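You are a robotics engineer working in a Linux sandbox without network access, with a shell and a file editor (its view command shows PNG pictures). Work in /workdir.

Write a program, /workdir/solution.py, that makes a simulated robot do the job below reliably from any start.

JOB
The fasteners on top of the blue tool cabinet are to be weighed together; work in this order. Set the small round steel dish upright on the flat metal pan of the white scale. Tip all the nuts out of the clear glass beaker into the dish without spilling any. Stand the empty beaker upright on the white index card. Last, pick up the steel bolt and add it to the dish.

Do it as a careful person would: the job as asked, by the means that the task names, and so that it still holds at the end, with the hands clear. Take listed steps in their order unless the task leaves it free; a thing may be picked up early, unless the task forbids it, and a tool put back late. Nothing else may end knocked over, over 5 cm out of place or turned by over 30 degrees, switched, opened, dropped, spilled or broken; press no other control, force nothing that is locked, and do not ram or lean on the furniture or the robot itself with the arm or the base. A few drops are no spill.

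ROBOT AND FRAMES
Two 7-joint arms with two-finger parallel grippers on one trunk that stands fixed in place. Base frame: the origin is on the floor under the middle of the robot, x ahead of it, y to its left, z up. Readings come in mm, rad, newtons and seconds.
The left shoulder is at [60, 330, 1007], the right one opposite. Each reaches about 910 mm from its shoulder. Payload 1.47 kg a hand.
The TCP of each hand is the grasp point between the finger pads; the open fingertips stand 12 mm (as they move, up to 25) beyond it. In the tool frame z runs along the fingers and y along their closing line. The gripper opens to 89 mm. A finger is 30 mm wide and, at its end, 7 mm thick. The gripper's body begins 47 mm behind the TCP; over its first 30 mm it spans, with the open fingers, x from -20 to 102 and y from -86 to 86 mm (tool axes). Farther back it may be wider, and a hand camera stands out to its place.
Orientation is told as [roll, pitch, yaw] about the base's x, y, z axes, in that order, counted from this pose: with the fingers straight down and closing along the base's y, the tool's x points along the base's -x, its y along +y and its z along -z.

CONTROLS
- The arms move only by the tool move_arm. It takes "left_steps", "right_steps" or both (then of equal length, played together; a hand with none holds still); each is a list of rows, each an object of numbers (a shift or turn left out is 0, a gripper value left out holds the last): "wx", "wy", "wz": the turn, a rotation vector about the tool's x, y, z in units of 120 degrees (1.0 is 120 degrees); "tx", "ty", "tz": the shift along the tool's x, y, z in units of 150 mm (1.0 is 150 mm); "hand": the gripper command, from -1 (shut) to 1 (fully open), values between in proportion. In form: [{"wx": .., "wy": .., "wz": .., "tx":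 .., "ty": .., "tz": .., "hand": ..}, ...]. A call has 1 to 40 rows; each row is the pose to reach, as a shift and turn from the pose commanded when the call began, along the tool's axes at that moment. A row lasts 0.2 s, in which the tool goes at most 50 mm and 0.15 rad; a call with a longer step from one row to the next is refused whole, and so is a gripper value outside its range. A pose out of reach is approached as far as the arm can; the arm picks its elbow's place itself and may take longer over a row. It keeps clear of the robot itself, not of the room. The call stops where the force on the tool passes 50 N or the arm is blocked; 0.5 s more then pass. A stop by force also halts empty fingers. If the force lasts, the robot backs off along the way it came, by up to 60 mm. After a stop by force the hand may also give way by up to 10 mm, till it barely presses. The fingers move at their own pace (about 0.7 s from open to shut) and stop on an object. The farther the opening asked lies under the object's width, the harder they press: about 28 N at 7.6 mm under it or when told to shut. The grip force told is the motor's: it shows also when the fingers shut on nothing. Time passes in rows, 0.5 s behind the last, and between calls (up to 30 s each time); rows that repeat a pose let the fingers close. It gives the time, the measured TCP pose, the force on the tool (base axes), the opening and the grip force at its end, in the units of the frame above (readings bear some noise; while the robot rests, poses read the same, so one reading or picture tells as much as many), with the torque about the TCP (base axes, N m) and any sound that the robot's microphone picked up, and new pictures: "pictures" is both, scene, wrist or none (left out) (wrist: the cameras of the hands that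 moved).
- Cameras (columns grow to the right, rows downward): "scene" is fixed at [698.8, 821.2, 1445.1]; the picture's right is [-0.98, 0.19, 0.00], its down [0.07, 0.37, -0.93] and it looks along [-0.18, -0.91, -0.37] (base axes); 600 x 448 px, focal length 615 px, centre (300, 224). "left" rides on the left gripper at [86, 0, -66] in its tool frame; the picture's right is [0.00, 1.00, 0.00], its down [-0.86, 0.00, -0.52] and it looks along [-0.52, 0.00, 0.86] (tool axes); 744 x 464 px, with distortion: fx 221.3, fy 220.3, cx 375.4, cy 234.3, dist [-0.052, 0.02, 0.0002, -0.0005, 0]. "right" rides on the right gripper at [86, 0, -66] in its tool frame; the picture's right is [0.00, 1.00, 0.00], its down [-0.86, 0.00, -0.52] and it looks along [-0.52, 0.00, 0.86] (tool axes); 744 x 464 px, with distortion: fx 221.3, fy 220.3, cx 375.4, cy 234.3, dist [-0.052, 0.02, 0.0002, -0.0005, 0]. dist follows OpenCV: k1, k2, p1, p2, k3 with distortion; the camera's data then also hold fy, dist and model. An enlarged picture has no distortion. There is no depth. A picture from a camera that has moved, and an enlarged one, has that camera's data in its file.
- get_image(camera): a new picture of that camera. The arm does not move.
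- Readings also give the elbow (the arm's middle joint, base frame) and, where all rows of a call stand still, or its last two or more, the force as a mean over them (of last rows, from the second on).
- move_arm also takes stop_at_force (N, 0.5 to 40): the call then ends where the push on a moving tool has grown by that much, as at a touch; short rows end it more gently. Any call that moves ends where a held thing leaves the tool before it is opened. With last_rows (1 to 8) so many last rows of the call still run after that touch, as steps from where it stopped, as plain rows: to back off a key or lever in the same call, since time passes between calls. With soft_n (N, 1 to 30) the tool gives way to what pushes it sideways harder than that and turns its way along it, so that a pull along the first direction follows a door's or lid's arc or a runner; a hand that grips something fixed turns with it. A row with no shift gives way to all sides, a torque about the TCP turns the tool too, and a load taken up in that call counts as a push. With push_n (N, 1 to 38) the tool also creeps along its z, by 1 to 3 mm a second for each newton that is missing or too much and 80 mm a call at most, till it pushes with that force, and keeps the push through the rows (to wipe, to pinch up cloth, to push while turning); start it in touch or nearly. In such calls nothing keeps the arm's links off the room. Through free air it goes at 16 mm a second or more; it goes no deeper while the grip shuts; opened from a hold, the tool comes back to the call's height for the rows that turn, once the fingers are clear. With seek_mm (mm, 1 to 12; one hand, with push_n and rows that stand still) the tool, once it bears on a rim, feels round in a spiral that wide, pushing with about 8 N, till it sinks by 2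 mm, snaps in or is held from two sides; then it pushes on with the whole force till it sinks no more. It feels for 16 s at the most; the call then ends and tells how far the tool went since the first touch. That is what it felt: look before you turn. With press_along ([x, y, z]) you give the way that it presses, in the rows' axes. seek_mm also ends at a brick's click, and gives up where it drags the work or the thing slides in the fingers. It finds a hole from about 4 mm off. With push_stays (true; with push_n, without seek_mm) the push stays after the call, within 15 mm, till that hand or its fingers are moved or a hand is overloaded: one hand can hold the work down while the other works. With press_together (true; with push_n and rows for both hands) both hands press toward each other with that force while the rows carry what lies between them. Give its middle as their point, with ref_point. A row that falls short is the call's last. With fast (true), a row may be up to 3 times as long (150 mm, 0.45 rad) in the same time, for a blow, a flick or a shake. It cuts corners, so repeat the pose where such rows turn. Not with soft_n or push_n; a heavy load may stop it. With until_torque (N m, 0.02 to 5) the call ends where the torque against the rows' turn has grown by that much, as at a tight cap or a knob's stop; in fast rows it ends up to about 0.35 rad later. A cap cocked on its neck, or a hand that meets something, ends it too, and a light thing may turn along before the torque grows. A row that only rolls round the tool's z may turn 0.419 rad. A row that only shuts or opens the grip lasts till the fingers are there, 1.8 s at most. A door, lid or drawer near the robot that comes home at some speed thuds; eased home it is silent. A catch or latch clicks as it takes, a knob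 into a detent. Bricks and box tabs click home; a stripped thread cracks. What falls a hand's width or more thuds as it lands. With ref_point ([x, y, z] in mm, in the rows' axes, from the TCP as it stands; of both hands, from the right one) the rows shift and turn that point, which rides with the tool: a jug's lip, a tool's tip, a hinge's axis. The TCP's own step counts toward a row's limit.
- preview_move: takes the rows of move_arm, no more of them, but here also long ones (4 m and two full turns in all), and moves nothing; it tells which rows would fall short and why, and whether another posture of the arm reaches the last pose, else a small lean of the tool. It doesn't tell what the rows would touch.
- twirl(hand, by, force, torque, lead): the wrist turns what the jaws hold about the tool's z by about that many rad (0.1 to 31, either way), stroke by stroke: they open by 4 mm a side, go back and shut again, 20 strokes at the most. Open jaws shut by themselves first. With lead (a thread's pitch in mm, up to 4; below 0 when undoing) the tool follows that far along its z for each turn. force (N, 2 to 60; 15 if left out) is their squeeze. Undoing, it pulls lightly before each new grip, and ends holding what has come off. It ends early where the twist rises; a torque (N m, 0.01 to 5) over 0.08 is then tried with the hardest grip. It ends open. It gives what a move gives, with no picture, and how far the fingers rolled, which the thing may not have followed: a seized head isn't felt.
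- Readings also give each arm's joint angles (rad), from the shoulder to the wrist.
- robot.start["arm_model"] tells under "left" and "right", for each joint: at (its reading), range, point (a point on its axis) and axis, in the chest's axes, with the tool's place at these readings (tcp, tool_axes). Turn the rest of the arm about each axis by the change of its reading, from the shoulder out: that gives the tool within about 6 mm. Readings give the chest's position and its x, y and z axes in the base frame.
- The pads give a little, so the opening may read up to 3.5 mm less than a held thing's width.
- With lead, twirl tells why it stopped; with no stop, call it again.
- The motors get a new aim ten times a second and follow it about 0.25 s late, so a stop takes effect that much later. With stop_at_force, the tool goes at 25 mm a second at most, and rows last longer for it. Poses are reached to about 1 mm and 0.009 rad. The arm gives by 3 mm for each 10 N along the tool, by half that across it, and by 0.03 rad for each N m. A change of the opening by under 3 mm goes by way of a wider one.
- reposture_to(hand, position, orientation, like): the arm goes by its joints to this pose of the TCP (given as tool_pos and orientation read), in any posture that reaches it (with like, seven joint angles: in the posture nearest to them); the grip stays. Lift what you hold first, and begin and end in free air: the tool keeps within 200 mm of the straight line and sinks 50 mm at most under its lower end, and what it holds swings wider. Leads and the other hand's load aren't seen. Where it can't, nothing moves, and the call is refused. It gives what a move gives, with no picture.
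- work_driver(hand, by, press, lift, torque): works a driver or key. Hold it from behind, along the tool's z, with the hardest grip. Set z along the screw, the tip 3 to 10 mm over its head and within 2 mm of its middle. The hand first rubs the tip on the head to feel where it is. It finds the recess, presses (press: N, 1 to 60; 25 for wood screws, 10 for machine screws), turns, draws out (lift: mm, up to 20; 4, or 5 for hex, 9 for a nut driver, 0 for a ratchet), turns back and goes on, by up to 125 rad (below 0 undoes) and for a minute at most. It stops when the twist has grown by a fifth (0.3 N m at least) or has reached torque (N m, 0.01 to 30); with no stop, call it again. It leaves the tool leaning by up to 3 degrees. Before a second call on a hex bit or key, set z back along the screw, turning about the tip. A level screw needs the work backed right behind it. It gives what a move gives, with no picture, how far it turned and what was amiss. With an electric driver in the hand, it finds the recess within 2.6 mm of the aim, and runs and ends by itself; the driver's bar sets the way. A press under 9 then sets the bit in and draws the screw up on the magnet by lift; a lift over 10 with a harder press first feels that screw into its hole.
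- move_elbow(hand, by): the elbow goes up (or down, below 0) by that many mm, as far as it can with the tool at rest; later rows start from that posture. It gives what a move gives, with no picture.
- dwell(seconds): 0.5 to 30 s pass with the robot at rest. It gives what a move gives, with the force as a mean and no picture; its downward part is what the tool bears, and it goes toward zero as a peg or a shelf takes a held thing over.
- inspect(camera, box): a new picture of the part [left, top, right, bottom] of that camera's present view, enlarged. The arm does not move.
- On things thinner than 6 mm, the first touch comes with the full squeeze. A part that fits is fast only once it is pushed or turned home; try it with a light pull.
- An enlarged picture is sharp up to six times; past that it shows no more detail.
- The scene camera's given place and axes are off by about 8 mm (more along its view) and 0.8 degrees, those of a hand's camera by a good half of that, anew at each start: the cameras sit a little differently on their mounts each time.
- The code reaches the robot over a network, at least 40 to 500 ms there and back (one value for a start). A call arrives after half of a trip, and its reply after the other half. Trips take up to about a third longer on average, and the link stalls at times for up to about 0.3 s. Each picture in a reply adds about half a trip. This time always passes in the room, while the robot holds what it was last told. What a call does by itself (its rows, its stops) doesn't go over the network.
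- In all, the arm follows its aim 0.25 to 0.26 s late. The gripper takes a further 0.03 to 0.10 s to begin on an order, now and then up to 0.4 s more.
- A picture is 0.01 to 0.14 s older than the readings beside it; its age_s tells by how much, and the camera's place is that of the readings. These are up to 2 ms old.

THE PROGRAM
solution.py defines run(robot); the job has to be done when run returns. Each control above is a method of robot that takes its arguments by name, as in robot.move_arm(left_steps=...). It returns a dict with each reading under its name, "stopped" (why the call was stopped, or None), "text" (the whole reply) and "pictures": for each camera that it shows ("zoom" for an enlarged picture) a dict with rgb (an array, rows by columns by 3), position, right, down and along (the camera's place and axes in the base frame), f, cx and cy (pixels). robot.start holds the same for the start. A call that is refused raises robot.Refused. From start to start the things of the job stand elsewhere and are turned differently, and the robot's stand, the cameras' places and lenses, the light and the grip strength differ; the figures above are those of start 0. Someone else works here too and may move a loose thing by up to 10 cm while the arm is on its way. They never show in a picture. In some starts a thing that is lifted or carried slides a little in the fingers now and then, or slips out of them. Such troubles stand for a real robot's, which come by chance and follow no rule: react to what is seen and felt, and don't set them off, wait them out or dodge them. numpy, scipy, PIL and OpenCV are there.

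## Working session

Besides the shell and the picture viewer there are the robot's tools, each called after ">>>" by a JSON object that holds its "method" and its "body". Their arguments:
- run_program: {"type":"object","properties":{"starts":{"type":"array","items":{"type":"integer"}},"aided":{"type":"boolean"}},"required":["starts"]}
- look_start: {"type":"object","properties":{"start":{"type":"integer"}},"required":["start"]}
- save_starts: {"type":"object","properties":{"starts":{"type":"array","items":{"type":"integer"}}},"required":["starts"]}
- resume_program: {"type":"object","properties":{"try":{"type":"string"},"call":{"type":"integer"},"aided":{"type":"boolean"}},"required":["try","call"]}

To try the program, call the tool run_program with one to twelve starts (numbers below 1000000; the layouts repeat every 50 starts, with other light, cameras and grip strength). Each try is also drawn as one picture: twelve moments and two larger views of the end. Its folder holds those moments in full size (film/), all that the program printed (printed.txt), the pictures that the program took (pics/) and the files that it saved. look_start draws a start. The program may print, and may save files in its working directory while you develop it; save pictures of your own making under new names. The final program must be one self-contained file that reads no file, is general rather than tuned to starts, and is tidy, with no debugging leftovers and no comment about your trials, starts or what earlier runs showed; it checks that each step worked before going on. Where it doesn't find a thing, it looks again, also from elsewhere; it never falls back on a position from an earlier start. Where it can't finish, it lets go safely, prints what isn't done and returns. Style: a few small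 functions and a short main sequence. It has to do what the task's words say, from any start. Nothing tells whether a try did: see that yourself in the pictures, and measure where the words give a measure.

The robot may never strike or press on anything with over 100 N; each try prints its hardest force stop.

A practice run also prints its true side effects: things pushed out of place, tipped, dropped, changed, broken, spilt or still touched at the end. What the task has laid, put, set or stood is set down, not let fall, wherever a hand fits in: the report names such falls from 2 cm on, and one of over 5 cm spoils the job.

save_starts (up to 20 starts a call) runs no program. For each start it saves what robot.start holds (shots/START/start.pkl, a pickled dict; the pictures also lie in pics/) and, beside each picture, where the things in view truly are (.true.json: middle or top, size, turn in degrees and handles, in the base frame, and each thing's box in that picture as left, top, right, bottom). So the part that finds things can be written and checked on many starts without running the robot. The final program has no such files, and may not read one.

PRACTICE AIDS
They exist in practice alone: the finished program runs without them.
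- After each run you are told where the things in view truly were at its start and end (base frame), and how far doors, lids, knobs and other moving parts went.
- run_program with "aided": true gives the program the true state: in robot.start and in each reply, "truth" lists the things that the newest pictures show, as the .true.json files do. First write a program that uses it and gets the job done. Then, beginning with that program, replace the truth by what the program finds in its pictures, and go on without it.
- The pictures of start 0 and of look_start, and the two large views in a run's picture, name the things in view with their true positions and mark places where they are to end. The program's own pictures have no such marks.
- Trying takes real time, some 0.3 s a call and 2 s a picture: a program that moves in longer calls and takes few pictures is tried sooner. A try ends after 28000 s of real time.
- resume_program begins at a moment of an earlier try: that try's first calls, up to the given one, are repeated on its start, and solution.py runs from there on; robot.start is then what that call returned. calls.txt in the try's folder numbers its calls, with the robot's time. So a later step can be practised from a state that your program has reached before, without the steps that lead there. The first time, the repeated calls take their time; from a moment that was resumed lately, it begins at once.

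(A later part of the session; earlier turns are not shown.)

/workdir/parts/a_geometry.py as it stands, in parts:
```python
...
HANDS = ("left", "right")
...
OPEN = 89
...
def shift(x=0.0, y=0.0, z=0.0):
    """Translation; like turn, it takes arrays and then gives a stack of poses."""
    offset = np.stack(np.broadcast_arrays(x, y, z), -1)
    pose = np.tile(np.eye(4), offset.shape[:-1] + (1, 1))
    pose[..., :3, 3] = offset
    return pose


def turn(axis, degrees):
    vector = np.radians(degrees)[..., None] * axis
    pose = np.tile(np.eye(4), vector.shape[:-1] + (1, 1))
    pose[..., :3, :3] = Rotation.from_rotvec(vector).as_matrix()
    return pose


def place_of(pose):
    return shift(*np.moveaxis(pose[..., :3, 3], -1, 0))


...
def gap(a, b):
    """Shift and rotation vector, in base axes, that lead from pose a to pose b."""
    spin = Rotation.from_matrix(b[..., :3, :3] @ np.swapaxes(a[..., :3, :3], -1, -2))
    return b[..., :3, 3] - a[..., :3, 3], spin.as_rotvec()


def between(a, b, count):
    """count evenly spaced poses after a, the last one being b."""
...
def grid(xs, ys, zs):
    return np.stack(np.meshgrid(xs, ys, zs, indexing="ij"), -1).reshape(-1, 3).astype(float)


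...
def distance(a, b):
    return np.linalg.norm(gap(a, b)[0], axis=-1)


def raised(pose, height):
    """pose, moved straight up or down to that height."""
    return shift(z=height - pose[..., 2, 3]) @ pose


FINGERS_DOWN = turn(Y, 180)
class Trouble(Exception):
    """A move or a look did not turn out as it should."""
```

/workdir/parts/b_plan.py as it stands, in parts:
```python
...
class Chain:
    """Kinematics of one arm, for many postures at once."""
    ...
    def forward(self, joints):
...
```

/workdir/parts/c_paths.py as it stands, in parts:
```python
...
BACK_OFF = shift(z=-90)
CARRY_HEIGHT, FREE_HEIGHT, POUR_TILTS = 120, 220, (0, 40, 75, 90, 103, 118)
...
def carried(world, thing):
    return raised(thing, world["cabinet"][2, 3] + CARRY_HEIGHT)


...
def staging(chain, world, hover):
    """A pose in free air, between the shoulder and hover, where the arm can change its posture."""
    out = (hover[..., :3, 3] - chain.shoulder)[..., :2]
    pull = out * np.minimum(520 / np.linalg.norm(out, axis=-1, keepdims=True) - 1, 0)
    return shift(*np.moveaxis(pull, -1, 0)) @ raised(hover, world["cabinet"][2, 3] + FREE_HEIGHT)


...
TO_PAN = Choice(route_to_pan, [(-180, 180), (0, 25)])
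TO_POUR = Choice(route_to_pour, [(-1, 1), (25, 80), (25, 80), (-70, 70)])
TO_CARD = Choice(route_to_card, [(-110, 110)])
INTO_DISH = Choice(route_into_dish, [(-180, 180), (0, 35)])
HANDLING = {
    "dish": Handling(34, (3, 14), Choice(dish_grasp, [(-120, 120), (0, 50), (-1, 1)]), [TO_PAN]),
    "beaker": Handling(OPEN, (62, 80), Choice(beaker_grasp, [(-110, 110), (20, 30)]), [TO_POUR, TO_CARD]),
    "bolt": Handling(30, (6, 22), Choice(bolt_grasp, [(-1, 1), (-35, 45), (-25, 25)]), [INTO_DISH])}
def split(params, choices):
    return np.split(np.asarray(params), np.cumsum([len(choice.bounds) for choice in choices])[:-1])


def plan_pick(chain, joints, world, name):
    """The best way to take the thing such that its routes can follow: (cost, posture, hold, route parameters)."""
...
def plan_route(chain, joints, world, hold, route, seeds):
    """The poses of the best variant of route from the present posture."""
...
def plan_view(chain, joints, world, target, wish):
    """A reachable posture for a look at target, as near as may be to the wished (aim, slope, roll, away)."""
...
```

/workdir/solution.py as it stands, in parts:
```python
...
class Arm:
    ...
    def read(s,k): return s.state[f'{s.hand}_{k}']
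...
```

```bash
cd /workdir; cat > parts/e_arm.py <<'E'

# ---------------------------------------------------------------- the arms

PARKED = np.array([[-0.75, -0.85, 0, 2.1, 0, 1.6, 0]])
ROW_TIME, TOUCH = 0.2, 3


class Arm:
    def __init__(self, robot, hand, readings):
        self.robot, self.hand, self.readings = robot, hand, readings
        self.chain = Chain(robot.start, hand)
        self.camera = Picture(robot.start["pictures"][hand])
        self.mount = np.linalg.inv(self.pose) @ self.camera.pose
        self.correction = np.eye(4)
        self.load = self.hold = self.seeds = None

    @property
    def pose(self):
        pose = shift(*self.readings[self.hand + "_tool_pos"])
        pose[:3, :3] = Rotation.from_euler("xyz", self.readings[self.hand + "_orientation"]).as_matrix()
        return pose @ FINGERS_DOWN

    @property
    def joints(self):
        return np.array([self.readings[self.hand + "_joint angles"]])

    @property
    def width(self):
        return self.readings[self.hand + "_gripper_width"]

    def call(self, control, **arguments):
        reply = control(**arguments)
        self.readings.update(reply)
        if self.load and not HANDLING[self.load].held[0] < self.width < HANDLING[self.load].held[1]:
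            lost, self.load = self.load, None
            raise Trouble(f"the {lost} is no longer between the fingers")
        return reply["stopped"]

    def move(self, *goals, speed=150, spin=30, width=None, feel=False):
        """Go through goals at speed mm/s and spin deg/s; with feel, end at a touch and tell whether there was one."""
        poses = [self.pose]
        for goal in goals:
            way, angle = np.linalg.norm(gap(poses[-1], goal), axis=1)
            poses += between(poses[-1], goal, int(max(way / speed, np.degrees(angle) / spin) / ROW_TIME) + 1)
        grip = {} if width is None else {"hand": 2 * width / OPEN - 1}
        guard = {"stop_at_force": TOUCH} if feel else {}
        for first in range(1, len(poses), 40):
            steps = np.linalg.inv(poses[first - 1]) @ np.array(poses[first:first + 40])
            values = np.hstack([steps[:, :3, 3] / 150, Rotation.from_matrix(steps[:, :3, :3]).as_rotvec(True) / 120])
            rows = [dict(zip(("tx", "ty", "tz", "wx", "wy", "wz"), row), **grip) for row in values.tolist()]
            stopped = self.call(self.robot.move_arm, **{self.hand + "_steps": rows}, **guard)
            if stopped and feel and "as much as was asked" in stopped:
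                return True
            if stopped:
                raise Trouble(stopped)
        way, angle = np.linalg.norm(gap(self.pose, poses[-1]), axis=1)
        if way > 9 or angle > 0.06:
            raise Trouble(f"the {self.hand} hand fell short of its goal")
        return False

    def trim(self, goal):
        """Take out the small miss that a longer move leaves."""
        if distance(self.pose, goal) > 1.5:
            self.move(goal, speed=50)

    def grip(self, width):
        self.load = None
        self.call(self.robot.move_arm, **{self.hand + "_steps": [{"hand": 2 * width / OPEN - 1}]})

    def take_posture(self, joints):
        if np.abs(joints - self.joints).max() < 0.1:
            return
        pose = self.chain.forward(joints)[0][0]
        angles = Rotation.from_matrix((pose @ FINGERS_DOWN)[:3, :3]).as_euler("xyz")
        stopped = self.call(self.robot.reposture_to, hand=self.hand, position=pose[:3, 3].tolist(),
                            orientation=angles.tolist(), like=joints[0].tolist())
        if stopped:
            raise Trouble(stopped)

    def look(self, centre=None, radius=0):
        """An enlarged picture of what lies within radius of the pose centre, or of the whole view."""
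        size = np.array(self.camera.rgb.shape[1::-1])
        low, high = np.zeros(2), size
        if centre is not None:
            self.camera.pose = self.pose @ self.mount
            corners = self.camera.project(centre[:3, 3] + grid((-radius, radius), (-radius, radius), (0, 60)))
            if np.isfinite(corners).all():
                low, high = np.clip(corners.min(0), 0, size - 120), np.clip(corners.max(0), 120, size)
        reply = self.robot.inspect(camera=self.hand, box=[int(edge) for edge in (*low, *high)])
        return Picture(reply["pictures"]["zoom"], self.correction, self.pose, self.width)

E
cat > parts/f_job.py <<'E'

# ---------------------------------------------------------------- the job

SURVEY_VIEWS = [(-30, 60, -45, 330), (0, 45, 0, 330), (30, 60, 45, 330), (0, 75, 0, 300)]


class Cell:
    """The robot's arms and what is known of the things: world maps a name to the pose of its foot."""

    def __init__(self, robot):
        readings = dict(robot.start)
        self.robot, self.world = robot, {}
        self.arms = [Arm(robot, hand, readings) for hand in HANDS]

    def holder(self, name):
        return next((arm for arm in self.arms if arm.load == name), None)

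    def rise(self, arm):
        """Bring a hand up into free air."""
        if "cabinet" in self.world and arm.pose[2, 3] < self.world["cabinet"][2, 3] + FREE_HEIGHT - 20:
            above = raised(arm.pose, max(arm.pose[2, 3], self.world["cabinet"][2, 3] + CARRY_HEIGHT + 50))
            arm.move(staging(arm.chain, self.world, above), speed=200) if arm.pose[2, 3] > above[2, 3] - 1 else \
                arm.move(above, staging(arm.chain, self.world, above), speed=200)

    def bring(self, arm, posture):
        """Park the other arm, then give this one the posture."""
        for each in sorted(self.arms, key=lambda each: each is arm):
            self.rise(each)
            each.take_posture(posture if each is arm else PARKED)

    def views(self, arm, target, wishes):
        """Pictures of target from the wished viewpoints."""
        for wish in wishes:
            self.rise(arm)
            posture = plan_view(arm.chain, arm.joints, self.world, target, wish)
            if posture is not None:
                self.bring(arm, posture)
                yield arm.look()

    def check(self, arm, name, reach=130):
        """Look for a thing round its last known place; tells how far it lies from there."""
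        before = self.world[name]
        found = find(name, [arm.look(before, reach + 80)], self.world, before, reach)
        if found is None:
            raise Trouble(f"the {name} is not where it was")
        self.world[name] = found
        return distance(before, found)


def survey(cell):
    world = cell.world
    if "cabinet" not in world:
        world["cabinet"] = find_cabinet([arm.look() for arm in cell.arms])
    pictures = []
    for arm in cell.arms:
        taken = list(cell.views(arm, world["cabinet"] @ shift(-40), SURVEY_VIEWS))
        pictures += taken
    for name in ("pan", "dish", "beaker", "card", "bolt"):
        found = find(name, pictures, world, world["cabinet"], 400)
        if found is None:
            raise Trouble(f"the {name} was not found")
        world[name] = found


def pick_up(cell, name):
    world, handling = cell.world, HANDLING[name]
    for arm in cell.arms:
        cell.rise(arm)
    plans = [(plan, arm) for arm in cell.arms if (plan := plan_pick(arm.chain, arm.joints, world, name))]
    if not plans:
        raise Trouble(f"no hand has a clear way to the {name}")
    (_, posture, hold, arm_seeds), arm = min(plans, key=lambda pair: pair[0][0])
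    cell.bring(arm, posture)
    arm.move(world[name] @ hold @ BACK_OFF, width=handling.opening)
    if cell.check(arm, name) > 15:
        raise Trouble(f"the {name} has been moved")
    arm.move(world[name] @ hold @ BACK_OFF, world[name] @ hold @ shift(z=-55), speed=75)
    if cell.check(arm, name) > 8:
        raise Trouble(f"the {name} has been moved")
    grasp = world[name] @ hold
    if arm.move(grasp @ shift(z=-8), speed=25, feel=True):
        arm.move(grasp @ BACK_OFF, speed=75)
        raise Trouble(f"the fingers met something on their way to the {name}")
    if name == "bolt":
        arm.move(shift(z=-5) @ grasp, speed=10, feel=True)
        arm.move(shift(z=1) @ arm.pose)
    else:
        arm.move(grasp, speed=15, feel=True)
    cell.check(arm, name)
    arm.grip(0)
    if not handling.held[0] < arm.width < handling.held[1]:
        arm.grip(handling.opening)
        arm.move(grasp @ BACK_OFF, speed=75)
        raise Trouble(f"the fingers missed the {name}")
    arm.load, arm.hold, arm.seeds = name, hold, arm_seeds
    arm.move(shift(z=20) @ grasp, speed=40)
    arm.look()
    arm.move(carried(world, world[name]) @ hold, speed=80)
    return arm


def route(cell, arm, choice):
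    return plan_route(arm.chain, arm.joints, cell.world, arm.hold, choice, arm.seeds)


def lower(arm, final):
    """Set the held thing down by touch."""
    if arm.pose[2, 3] > final[2, 3] + 28:
        arm.move(shift(z=25) @ final, speed=60)
    if not arm.move(shift(z=-20) @ final, speed=12, feel=True):
        raise Trouble(f"the {arm.load} met no support")


def set_dish_on_scale(cell):
    arm = cell.holder("dish") or pick_up(cell, "dish")
    over, final, out = route(cell, arm, TO_PAN)
    arm.move(over, speed=100)
    if cell.check(arm, "pan") > 10:
        raise Trouble("the scale has been moved")
    lower(arm, final)
    cell.world["dish"] = place_of(final @ np.linalg.inv(arm.hold))
    arm.grip(30)
    arm.move(arm.pose @ BACK_OFF, speed=75)
    cell.check(arm, "dish")


def pour_nuts(cell):
    arm = cell.holder("beaker") or pick_up(cell, "beaker")
    poses = route(cell, arm, TO_POUR)
    arm.move(poses[0], speed=100)
    arm.look()
    arm.move(poses[1])
    arm.look()
    arm.move(poses[2])
    if cell.check(arm, "dish") > 8:
        arm.move(poses[1], poses[0])
        raise Trouble("the dish has been moved")
    arm.move(poses[3], spin=15)
    arm.move(poses[4], spin=4)
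    arm.move(poses[5], spin=10)
    arm.look()
    arm.move(*poses[6:9])
    arm.look()
    arm.move(*poses[9:])


def stand_beaker_on_card(cell):
    arm = cell.holder("beaker") or pick_up(cell, "beaker")
    over, final, out = route(cell, arm, TO_CARD)
    back = final[:3, 2] * (1, 1, 0) * -130
    arm.move(shift(*back) @ over, speed=100)
    if cell.check(arm, "card") > 3:
        over, final, out = route(cell, arm, TO_CARD)
    arm.move(over, shift(z=25) @ final, speed=75)
    if cell.check(arm, "card") > 8:
        arm.move(over)
        raise Trouble("the card has been moved")
    lower(arm, final)
    cell.world["beaker"] = place_of(cell.world["card"])
    arm.grip(OPEN)
    arm.move(arm.pose @ BACK_OFF, speed=75)
    cell.check(arm, "beaker")


def add_bolt(cell):
    arm = cell.holder("bolt") or pick_up(cell, "bolt")
    over, final, _ = route(cell, arm, INTO_DISH)
    arm.move(over, speed=100)
    if cell.check(arm, "dish") > 8:
        raise Trouble("the dish has been moved")
    lower(arm, final)
    arm.grip(24)
    arm.move(shift(z=60) @ arm.pose, speed=75)
    cell.check(arm, "dish")
    cell.rise(arm)
    arm.look()


def attempt(cell, step):
    for _ in range(5):
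        try:
            step(cell)
            return True
        except (Trouble, cell.robot.Refused) as trouble:
            print("Trying again:", trouble)
            recover(cell)
    return False


def run(robot):
    cell = Cell(robot)
    for step in (survey, set_dish_on_scale, pour_nuts, stand_beaker_on_card, add_bolt):
        if not attempt(cell, step):
            print("Not done:", step.__name__)
            break
E
cat > dev/d_stub.py <<'E'

class Picture:
    def __init__(self, data, correction=np.eye(4), tool=None, width=OPEN):
        self.rgb, self.focal, self.centre = data["rgb"], data["f"], np.array([data["cx"], data["cy"]])
        pose = shift(*data["position"])
        pose[:3, :3] = Rotation.from_matrix(np.transpose([data["right"], data["down"], data["along"]])).as_matrix()
        self.pose, self.tool, self.width = pose @ correction, tool, width

    def project(self, points):
        local = (points - self.pose[:3, 3]) @ self.pose[:3, :3]
        depth = np.where(local[..., 2:] > 5, local[..., 2:], np.nan)
        return self.centre + self.focal * local[..., :2] / depth

NAMES={'steel parts dish':'dish','lab beaker':'beaker','card':'card','bolt':'bolt','bench scale pan':'pan'}
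def find(name, pictures, world, near, reach):
    LOG[-1].setdefault('finds',[]).append(dict(name=name,n=len(pictures),world=dict(world),near=near,reach=reach))
    t=TRUTH.get(name)
    if t is None: return None
    c=t.get('centre') or t['top']
    z={'card':960,'pan':1030}.get(name) or t['foot_top_z'][0]
    return shift(c[0],c[1],z)@turn(Z,{'dish':0,'beaker':0,'pan':t['yaw']+90}.get(name,t['yaw']))
CABS=[(612,20,0),(662,70,0),(612,-30,0),(662,-30,0)]
def find_cabinet(pictures):
    p=TRUTH['pan']
    if abs(p['yaw']+90)>5: return shift(500,-415,960)@turn(Z,-45)
    im=pictures[0]; best=None
    for x in (612,662):
      for y in (-30,20,70):
        pts=np.array([(x+sx*221,y+v,972) for sx in(-1,) for v in range(-320,320,10)]+[(x+u,y+sy*326,972) for sy in(-1,1) for u in range(-220,220,10)],float)
        sc=0
        for im in pictures:
            uv=im.project(pts).round().astype(int); ok=(uv>=0).all(1)&(uv[:,0]<im.rgb.shape[1])&(uv[:,1]<im.rgb.shape[0]); c=im.rgb[uv[ok,1],uv[ok,0]].astype(float)
            sc+=((c[:,2]-c[:,0])>20).sum()
        if best is None or sc>best[0]: best=(sc,x,y)
    print('cabinet',best)
    return shift(best[1],best[2],960)
def recover(cell):
    for arm in cell.arms:
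        if not arm.load and arm.pose[2,3]<1150:
            arm.look()
            arm.move(shift(z=15)@arm.pose,width=OPEN if arm.width>40 else 34,speed=50)
            cell.rise(arm); arm.look()
    for n in ('pan','dish','beaker','card','bolt'):
        if not cell.holder(n): cell.world[n]=find(n,[],cell.world,None,0)
E
cat > dev/g_log.py <<'E'

# ======== development only ========
import pickle
np.set_printoptions(precision=1,suppress=True,linewidth=220)
LOG=[]; TRUTH={}
NAMES={'steel parts dish':'dish','lab beaker':'beaker','card':'card','bolt':'bolt','bench scale pan':'pan'}
def _truth(r):
    nuts=[]
    for t in r.get('truth') or []:
        n=NAMES.get(t['name'])
        if t['name']=='nut': nuts.append([int(v) for v in t['centre']])
        if n:
            c=t.get('centre') or t['top']; o=TRUTH.get(n)
            if o and (np.linalg.norm(np.subtract(c,o.get('centre') or o['top']))>2.5 or abs(t.get('tilt',0)-o.get('tilt',0))>2): print('      ~',n,[int(v) for v in c],'yaw',t['yaw'],'tilt',t.get('tilt'))
            TRUTH[n]=t
    if nuts and nuts!=TRUTH.get('nuts'):
        TRUTH['nuts']=nuts
        if r.get('pictures'): print('      ~ nuts',nuts)
class _Spy:
    def __init__(s,robot): s._r=robot; s.start=robot.start; s.Refused=robot.Refused; s.n=0; s.last=dict(robot.start); _truth(robot.start)
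    def __getattr__(s,k):
        f=getattr(s._r,k)
        def g(**kw):
            import sys
            fr=sys._getframe(1); names=[]
            while fr and fr.f_code.co_name!='run': names.append(fr.f_code.co_name); fr=fr.f_back
            tag='/'.join(n for n in names[::-1] if n not in('call','attempt','<listcomp>','<genexpr>'))
            s.n+=1
            r=f(**kw); s.last.update(r)
            h=kw.get('hand') or kw.get('camera') or ('left' if 'left_steps' in kw else 'right')
            if k in('inspect','get_image'):
                p=list(r['pictures'].values())[0]
                pose=shift(*s.last[h+'_tool_pos']) if h!='scene' else np.eye(4)
                if h!='scene': pose[:3,:3]=Rotation.from_euler('xyz',s.last[h+'_orientation']).as_matrix(); pose=pose@FINGERS_DOWN
                _truth(r)
                LOG.append(dict(call=s.n,tag=tag,cam=h,pic=p,tool=pose,w=s.last.get(h+'_gripper_width'),truth=dict(TRUTH),clock=s.last['clock']))
                print(f"#{s.n} pic{len(LOG)-1} {tag} {h} f={p['f']:.0f}")
            else:
                extra=[l for l in r['text'].split('\n') if not l.startswith(('left_','right_','chest','clock','left joints','right joints','stopped in row'))]
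                st=r['stopped'] and ('TOUCH' if 'as much as was asked' in r['stopped'] else 'STOPPED '+r['stopped'])
                print(f"#{s.n} {r.get('clock')} {tag} {h[0]} {r.get(h+'_tool_pos')} F {r.get(h+'_contact_force')} w {r.get(h+'_gripper_width')} q {np.round(r.get(h+'_joint angles',[]),1).tolist()} {st or ''} {extra or ''}")
                _truth(r)
            return r
        return g
_run=run
def run(robot):
    try: _run(_Spy(robot))
    finally:
        for e in LOG: e['pic']=dict(e['pic'],rgb=cv2.imencode('.png',e['pic']['rgb'])[1])
        pickle.dump(LOG,open('log.pkl','wb'))
E
cat > dev/mk_aided.sh <<'E'
cd /workdir; cat parts/a_geometry.py parts/b_plan.py parts/c_paths.py dev/d_stub.py parts/e_arm.py parts/f_job.py dev/g_log.py > solution.py
E
sh dev/mk_aided.sh; python3 -c "
exec(open('/workdir/solution.py').read())
d=pickle.load(open('/workdir/shots/1/start.pkl','rb'))
for h in HANDS: print(Chain(d,h).forward(PARKED)[:2])
"
```

```text
(array([[[   0.7,    0.7,    0.2,  249.5],
        [   0.7,   -0.7,    0.2,  506.3],
        [   0.3,   -0. ,   -1. , 1206.9],
        [   0. ,    0. ,    0. ,    1. ]]]), array([[[  60.1,  329.9, 1007.1],
        [  60.1,  329.9, 1007.1],
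        [-101. ,  179.9, 1200.5],
        [ -75.6,  203.5, 1239.9],
        [ 144.3,  408.4, 1421.5],
        [ 144.3,  408.4, 1421.5],
        [ 218. ,  477. , 1350.4]]]))
(array([[[   0.7,   -0.7,    0.2,  249.5],
        [  -0.7,   -0.7,   -0.2, -506.6],
        [   0.3,   -0. ,   -1. , 1207. ],
        [   0. ,    0. ,    0. ,    1. ]]]), array([[[  60.1, -330.1, 1007.1],
        [  60.1, -330.1, 1007.1],
        [-100.9, -180. , 1200.5],
        [ -75.6, -203.6, 1239.9],
        [ 144.3, -408.6, 1421.5],
        [ 144.3, -408.6, 1421.5],
        [ 218. , -477.2, 1350.5]]]))
```

```bash
cd /workdir && ls -la . parts dev runs && cat parts/a_geometry.py parts/b_plan.py
```

```text
.:
total 68
drwxr-xr-x  8 agent agent  4096 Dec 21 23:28 .
drwxr-xr-x 22 root  root   4096 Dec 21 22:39 ..
drwxr-xr-x  2 agent agent  4096 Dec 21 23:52 dev
drwxr-xr-x  2 agent agent  4096 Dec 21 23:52 parts
drwxr-xr-x  2 agent agent  4096 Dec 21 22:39 pics
drwxr-xr-x  4 agent agent  4096 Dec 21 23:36 runs
drwxr-xr-x 32 agent agent  4096 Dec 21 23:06 shots
-rw-r--r--  1 agent agent 35708 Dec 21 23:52 solution.py
drwxr-xr-x  3 agent agent  4096 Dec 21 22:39 start0

dev:
total 68
drwxr-xr-x 2 agent agent 4096 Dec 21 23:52 .
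drwxr-xr-x 8 agent agent 4096 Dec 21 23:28 ..
-rw-r--r-- 1 agent agent 3639 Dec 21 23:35 arm0.py
-rw-r--r-- 1 agent agent 2914 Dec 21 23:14 base.py
-rw-r--r-- 1 agent agent 2308 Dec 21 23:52 d_stub.py
-rw-r--r-- 1 agent agent 1295 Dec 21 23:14 e1.py
-rw-r--r-- 1 agent agent 2646 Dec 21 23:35 e2.py
-rw-r--r-- 1 agent agent 2805 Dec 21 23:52 g_log.py
-rw-r--r-- 1 agent agent 1441 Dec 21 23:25 geo.py
-rw-r--r-- 1 agent agent  141 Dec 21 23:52 mk_aided.sh
-rw-r--r-- 1 agent agent  612 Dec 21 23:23 mont.py
-rw-r--r-- 1 agent agent 3247 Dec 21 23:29 p1.py
-rw-r--r-- 1 agent agent 2622 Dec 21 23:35 p1f.py
-rw-r--r-- 1 agent agent  999 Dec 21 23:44 p2.py
-rw-r--r-- 1 agent agent  796 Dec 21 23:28 plan_try.py
-rw-r--r-- 1 agent agent  880 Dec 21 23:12 tab.py
-rw-r--r-- 1 agent agent 1262 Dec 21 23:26 vis0.py

parts:
total 44
drwxr-xr-x 2 agent agent 4096 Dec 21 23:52 .
drwxr-xr-x 8 agent agent 4096 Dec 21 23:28 ..
-rw-r--r-- 1 agent agent 3229 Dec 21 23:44 a_geometry.py
-rw-r--r-- 1 agent agent 8156 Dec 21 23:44 b_plan.py
-rw-r--r-- 1 agent agent 7851 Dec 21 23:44 c_paths.py
-rw-r--r-- 1 agent agent 4301 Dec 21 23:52 e_arm.py
-rw-r--r-- 1 agent agent 7058 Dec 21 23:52 f_job.py

runs:
total 16
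drwxr-xr-x 4 agent agent 4096 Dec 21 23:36 .
drwxr-xr-x 8 agent agent 4096 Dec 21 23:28 ..
drwxr-xr-x 4 agent agent 4096 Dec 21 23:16 003_start1
drwxr-xr-x 4 agent agent 4096 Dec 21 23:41 004_start1
"""Weigh the fasteners: dish onto the scale, nuts into the dish, beaker onto the card, bolt into the dish.

Lengths are in mm, angles in degrees (joints in rad), poses are 4x4 matrices in the base frame.
"""
from collections import namedtuple

import cv2
import numpy as np
from scipy.optimize import least_squares
from scipy.spatial.transform import Rotation

HANDS = ("left", "right")
X, Y, Z = np.eye(3)

# Sizes of the things; heights count from the mat on top of the cabinet.
CABINET, CABINET_HEIGHT, CABINET_LIP = (450, 660), 960, 12
SCALE, PAN, PAN_HEIGHT, PAN_TO_SCALE = (295, 270), (220, 250), 70, 32
DISH_RADIUS, DISH_HEIGHT, DISH_FLOOR, DISH_FLARE = 73, 42, 14, 15
BEAKER_RADIUS, BEAKER_HEIGHT = 35.5, 95
CARD = (127, 76)
BOLT_LENGTH, BOLT_HEIGHT = 58, 17
OPEN = 89


# ---------------------------------------------------------------- geometry

def shift(x=0.0, y=0.0, z=0.0):
    """Translation; like turn, it takes arrays and then gives a stack of poses."""
    offset = np.stack(np.broadcast_arrays(x, y, z), -1)
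    pose = np.tile(np.eye(4), offset.shape[:-1] + (1, 1))
    pose[..., :3, 3] = offset
    return pose


def turn(axis, degrees):
    vector = np.radians(degrees)[..., None] * axis
    pose = np.tile(np.eye(4), vector.shape[:-1] + (1, 1))
    pose[..., :3, :3] = Rotation.from_rotvec(vector).as_matrix()
    return pose


def place_of(pose):
    return shift(*np.moveaxis(pose[..., :3, 3], -1, 0))


def carry(pose, points):
    return points @ np.swapaxes(pose[..., :3, :3], -1, -2) + pose[..., None, :3, 3]


def heading(vector):
    return np.degrees(np.arctan2(vector[..., 1], vector[..., 0]))


def gap(a, b):
    """Shift and rotation vector, in base axes, that lead from pose a to pose b."""
    spin = Rotation.from_matrix(b[..., :3, :3] @ np.swapaxes(a[..., :3, :3], -1, -2))
    return b[..., :3, 3] - a[..., :3, 3], spin.as_rotvec()


def between(a, b, count):
    """count evenly spaced poses after a, the last one being b."""
    move, spin = gap(a, b)
    poses = []
    for part in np.arange(1, count + 1) / count:
        pose = turn(spin, np.degrees(part)) @ a
        pose[..., :3, 3] = a[..., :3, 3] + part * move
        poses.append(pose)
    return poses


def grid(xs, ys, zs):
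    return np.stack(np.meshgrid(xs, ys, zs, indexing="ij"), -1).reshape(-1, 3).astype(float)


def box_distance(points, pose, size):
    """Signed distance to a box that stands on pose."""
    local = (points - pose[:3, 3]) @ pose[:3, :3] - Z * size[2] / 2
    outside = np.abs(local) - np.divide(size, 2)
    return np.linalg.norm(np.maximum(outside, 0), axis=-1) + np.minimum(outside.max(-1), 0)


def cylinder_distance(points, pose, radius, height):
    local = points - pose[:3, 3]
    side, top = np.hypot(local[..., 0], local[..., 1]) - radius, local[..., 2] - height
    return np.hypot(np.maximum(side, 0), np.maximum(top, 0)) + np.minimum(np.maximum(side, top), 0)


def distance(a, b):
    return np.linalg.norm(gap(a, b)[0], axis=-1)


def raised(pose, height):
    """pose, moved straight up or down to that height."""
    return shift(z=height - pose[..., 2, 3]) @ pose


FINGERS_DOWN = turn(Y, 180)


class Trouble(Exception):
    """A move or a look did not turn out as it should."""


# ---------------------------------------------------------------- planning

class Chain:
    """Kinematics of one arm, for many postures at once."""

    def __init__(self, start, hand):
        model = start["arm_model"][hand]
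        self.zero, self.axes = np.array(model["at"]), np.array(model["axis"])
        self.low, self.high = np.array(model["range"]).T
        self.points = np.array(model["point"]) + start["chest position"]
        self.tool = shift(*np.add(model["tcp"], start["chest position"]))
        self.tool[:3, :3] = np.transpose(model["tool_axes"])
        self.shoulder = self.points[0]
        self.sense = np.sign(self.axes[0, 2])

    def forward(self, joints):
        pose, points, axes = np.tile(np.eye(4), (len(joints), 1, 1)), [], []
        for j in range(7):
            points.append(carry(pose, self.points[j:j + 1])[:, 0])
            axes.append(pose[:, :3, :3] @ self.axes[j])
            swing = turn(self.axes[j], np.degrees(joints[:, j] - self.zero[j]))
            swing[:, :3, 3] = self.points[j] - swing[:, :3, :3] @ self.points[j]
            pose = pose @ swing
        return pose @ self.tool, np.stack(points, 1), np.stack(axes, 1)

    def follow(self, joints, goal, rounds=2):
        """The smallest joint motion towards goal; also the miss in mm and the joints' places."""
        for remaining in range(rounds, -1, -1):
            tool, points, axes = self.forward(joints)
            move, spin = gap(tool, goal)
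            miss = np.hstack([move, 200 * spin])
            if not remaining:
                return joints, np.linalg.norm(miss, axis=1), points
            slope = np.concatenate([np.cross(axes, tool[:, None, :3, 3] - points), 200 * axes], 2)
            step = (slope @ np.linalg.solve(slope.swapaxes(1, 2) @ slope + 60 * np.eye(6), miss[..., None]))[..., 0]
            joints = joints + step / np.maximum(1, np.abs(step).max(1, keepdims=True) / 0.5)

    def bearing(self, pose):
        return heading(pose[..., :3, 3] - self.shoulder)

    def posture(self, goal, swivel):
        """An elbow-up posture for goal, with the elbow swung aside by about swivel."""
        wrist = (goal @ shift(z=-WRIST_BEHIND))[:, :3, 3]
        joints = np.tile([0, -0.2, 0, 1.2, 0, 1.0, 0], (len(goal), 1))
        joints[:, 0] = self.sense * np.radians(heading(wrist - self.shoulder)) + np.radians(swivel)
        joints[:, 2] = -np.radians(swivel)
        tool = self.forward(joints)[0]
        joints[:, 6] = self.sense * (gap(tool, goal)[1] * tool[:, :3, 2]).sum(1)
        joints = self.follow(joints, goal, 9)[0]
        joints[:, ::2] = (joints[:, ::2] + np.pi) % (2 * np.pi) - np.pi
        return joints


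WRIST_BEHIND, LINK_RADIUS, ARM_LENGTH = 247, 48, 649


def fingertip(width):
    """How far the fingertips stand beyond the TCP."""
    return 12 + 13 * np.sqrt(1 - min(width / OPEN, 1) ** 2)


def finger_points(width):
    sides = np.array([-1, 1])
    return grid((-15, 15), sides * (width / 2 + 8), fingertip(width) - np.array([0, 30]))


def hand_points(width):
    """Points on the outline of the knuckles, the gripper's body and what is mounted on it."""
    sides = np.array([-1, 1])
    return np.vstack([
        grid((-14, 14), sides * (width / 2 + 24), [fingertip(width) - 42]),
        grid((-10, 10), sides * (width / 2 + 42), (-50, -75)),
        grid((-24, 24), (-48, -16, 16, 48), [-47]),
        grid((-36, 0, 36), (-57, 0, 57), (-85, -120, -150)),
        grid([-58], (-22, 22), (-78, -118)),
        grid((75, 104), (-14, 14), (-62, -95))])


def link_points(tool, joints):
    """Centres of balls that fill the arm from the elbow to the flange."""
    elbow, wrist = joints[:, 3], joints[:, 5]
    flange, knee = (tool @ shift(z=-175))[:, :3, 3], (tool @ shift(z=-WRIST_BEHIND))[:, :3, 3]
    forearm = [elbow + part * (wrist - elbow) for part in (0, 0.25, 0.5, 0.75, 1)]
    return np.stack(forearm + [(wrist + knee) / 2, knee, flange], 1)


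def room_distance(points, world):
    """Distance to the mat, the wall behind, the box on that wall and what stands beside the cabinet."""
    x, y, z = np.moveaxis((points - world["cabinet"][:3, 3]) @ world["cabinet"][:3, :3], -1, 0)
    depth, width = np.divide(CABINET, 2)
    return np.minimum.reduce([
        z, depth + 10 - x,
        np.maximum.reduce([80 - x, 380 - z, np.abs(y) - 190]),
        np.maximum.reduce([width + 70 - np.abs(y), z - 130, -120 - x])])


def things_distance(points, world, ignore):
    local = (points - world["cabinet"][:3, 3]) @ world["cabinet"][:3, :3]
    to_lip = np.min(np.divide(CABINET, 2) - 9 - np.abs(local[..., :2]), -1)
    distances = [np.maximum(to_lip, local[..., 2] - CABINET_LIP)]
    shapes = {
        "pan": lambda pose: box_distance(points, pose @ shift(PAN_TO_SCALE, 0, -PAN_HEIGHT), (*SCALE, PAN_HEIGHT)),
        "dish": lambda pose: cylinder_distance(points, pose, DISH_RADIUS + 2, DISH_HEIGHT),
        "beaker": lambda pose: cylinder_distance(points, pose, BEAKER_RADIUS + 3, BEAKER_HEIGHT),
        "bolt": lambda pose: box_distance(points, pose, (BOLT_LENGTH, 20, BOLT_HEIGHT))}
    distances += [shape(world[name]) for name, shape in shapes.items() if name in world and name not in ignore]
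    return np.minimum.reduce(distances)


def clearance(tool, joints, world, width, ignore):
    """The least distance of fingers, hand and arm from all but the ignored things."""
    hand, links = carry(tool, hand_points(width)), link_points(tool, joints)
    return np.minimum.reduce([
        things_distance(carry(tool, finger_points(width)), world, ignore).min(1) + 10,
        np.minimum(room_distance(hand, world), things_distance(hand, world, ignore)).min(1),
        np.minimum(room_distance(links, world), things_distance(links, world, ignore)).min(1) - LINK_RADIUS - 5])


Leg = namedtuple("Leg", "goals width ignore cost", defaults=((), 0))


def judge(chain, joints, legs, world, came_from=None):
    """Cost and safety of each candidate path; came_from is a posture that is left by the joints."""
    tool, margins, cost = chain.forward(joints)[0], [], sum(leg.cost for leg in legs)
    for part in np.linspace(0.15, 0.85, 5) if came_from is not None else ():
        passing, points, _ = chain.forward(came_from + part * (joints - came_from))
        margins.append([clearance(passing, points, world, OPEN, ()) - 25] + [np.full(len(joints), 99)] * 3)
    for goals, width, ignore, _ in legs:
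        for goal in goals:
            goal = np.broadcast_to(goal, tool.shape)
            move, spin = gap(tool, goal)
            steps = np.median(np.maximum(np.linalg.norm(move, axis=1) / 60, np.linalg.norm(spin, axis=1) / 0.2))
            for tool in between(tool, goal, int(steps) + 1):
                before = joints
                joints, miss, points = chain.follow(joints, tool)
                cost = cost + np.abs(joints - before).sum(1)
                stretch = np.linalg.norm(points[:, 5] - chain.shoulder, axis=1)
                margins.append([
                    clearance(tool, points, world, width, ignore),
                    np.minimum(joints - chain.low, chain.high - joints).min(1) * 60,
                    np.minimum(ARM_LENGTH - stretch, stretch - 210) / 2,
                    10 - miss])
    shortfall = np.maximum(np.array([[25], [25], [20], [9]]) - margins, 0) ** 2
    return cost + (shortfall.max(0) / 15 + shortfall.sum(0) / 60).sum(0), np.min(margins, (0, 1)) > 4


def search(price, bounds, seeds=(), count=480):
    """Evolve the parameters within bounds that price likes best: (cost, parameters), or None if none is safe."""
    random = np.random.default_rng(0)
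    low, high = np.array(bounds, float).T
    params = np.vstack([random.uniform(low, high, (count, len(low))), *seeds])
    for spread in (0.1, 0.06, 0.03, None):
        cost, safe = price(*params.T)
        order = np.argsort(cost + 1000 * ~safe)
        if spread is None:
            return (cost[order[0]], params[order[0]]) if safe[order[0]] else None
        best = params[order[:12]]
        noise = random.normal(0, spread, (count // 24, *best.shape)) * (high - low)
        params = np.vstack([best, *np.clip(best + noise, low, high)])
```

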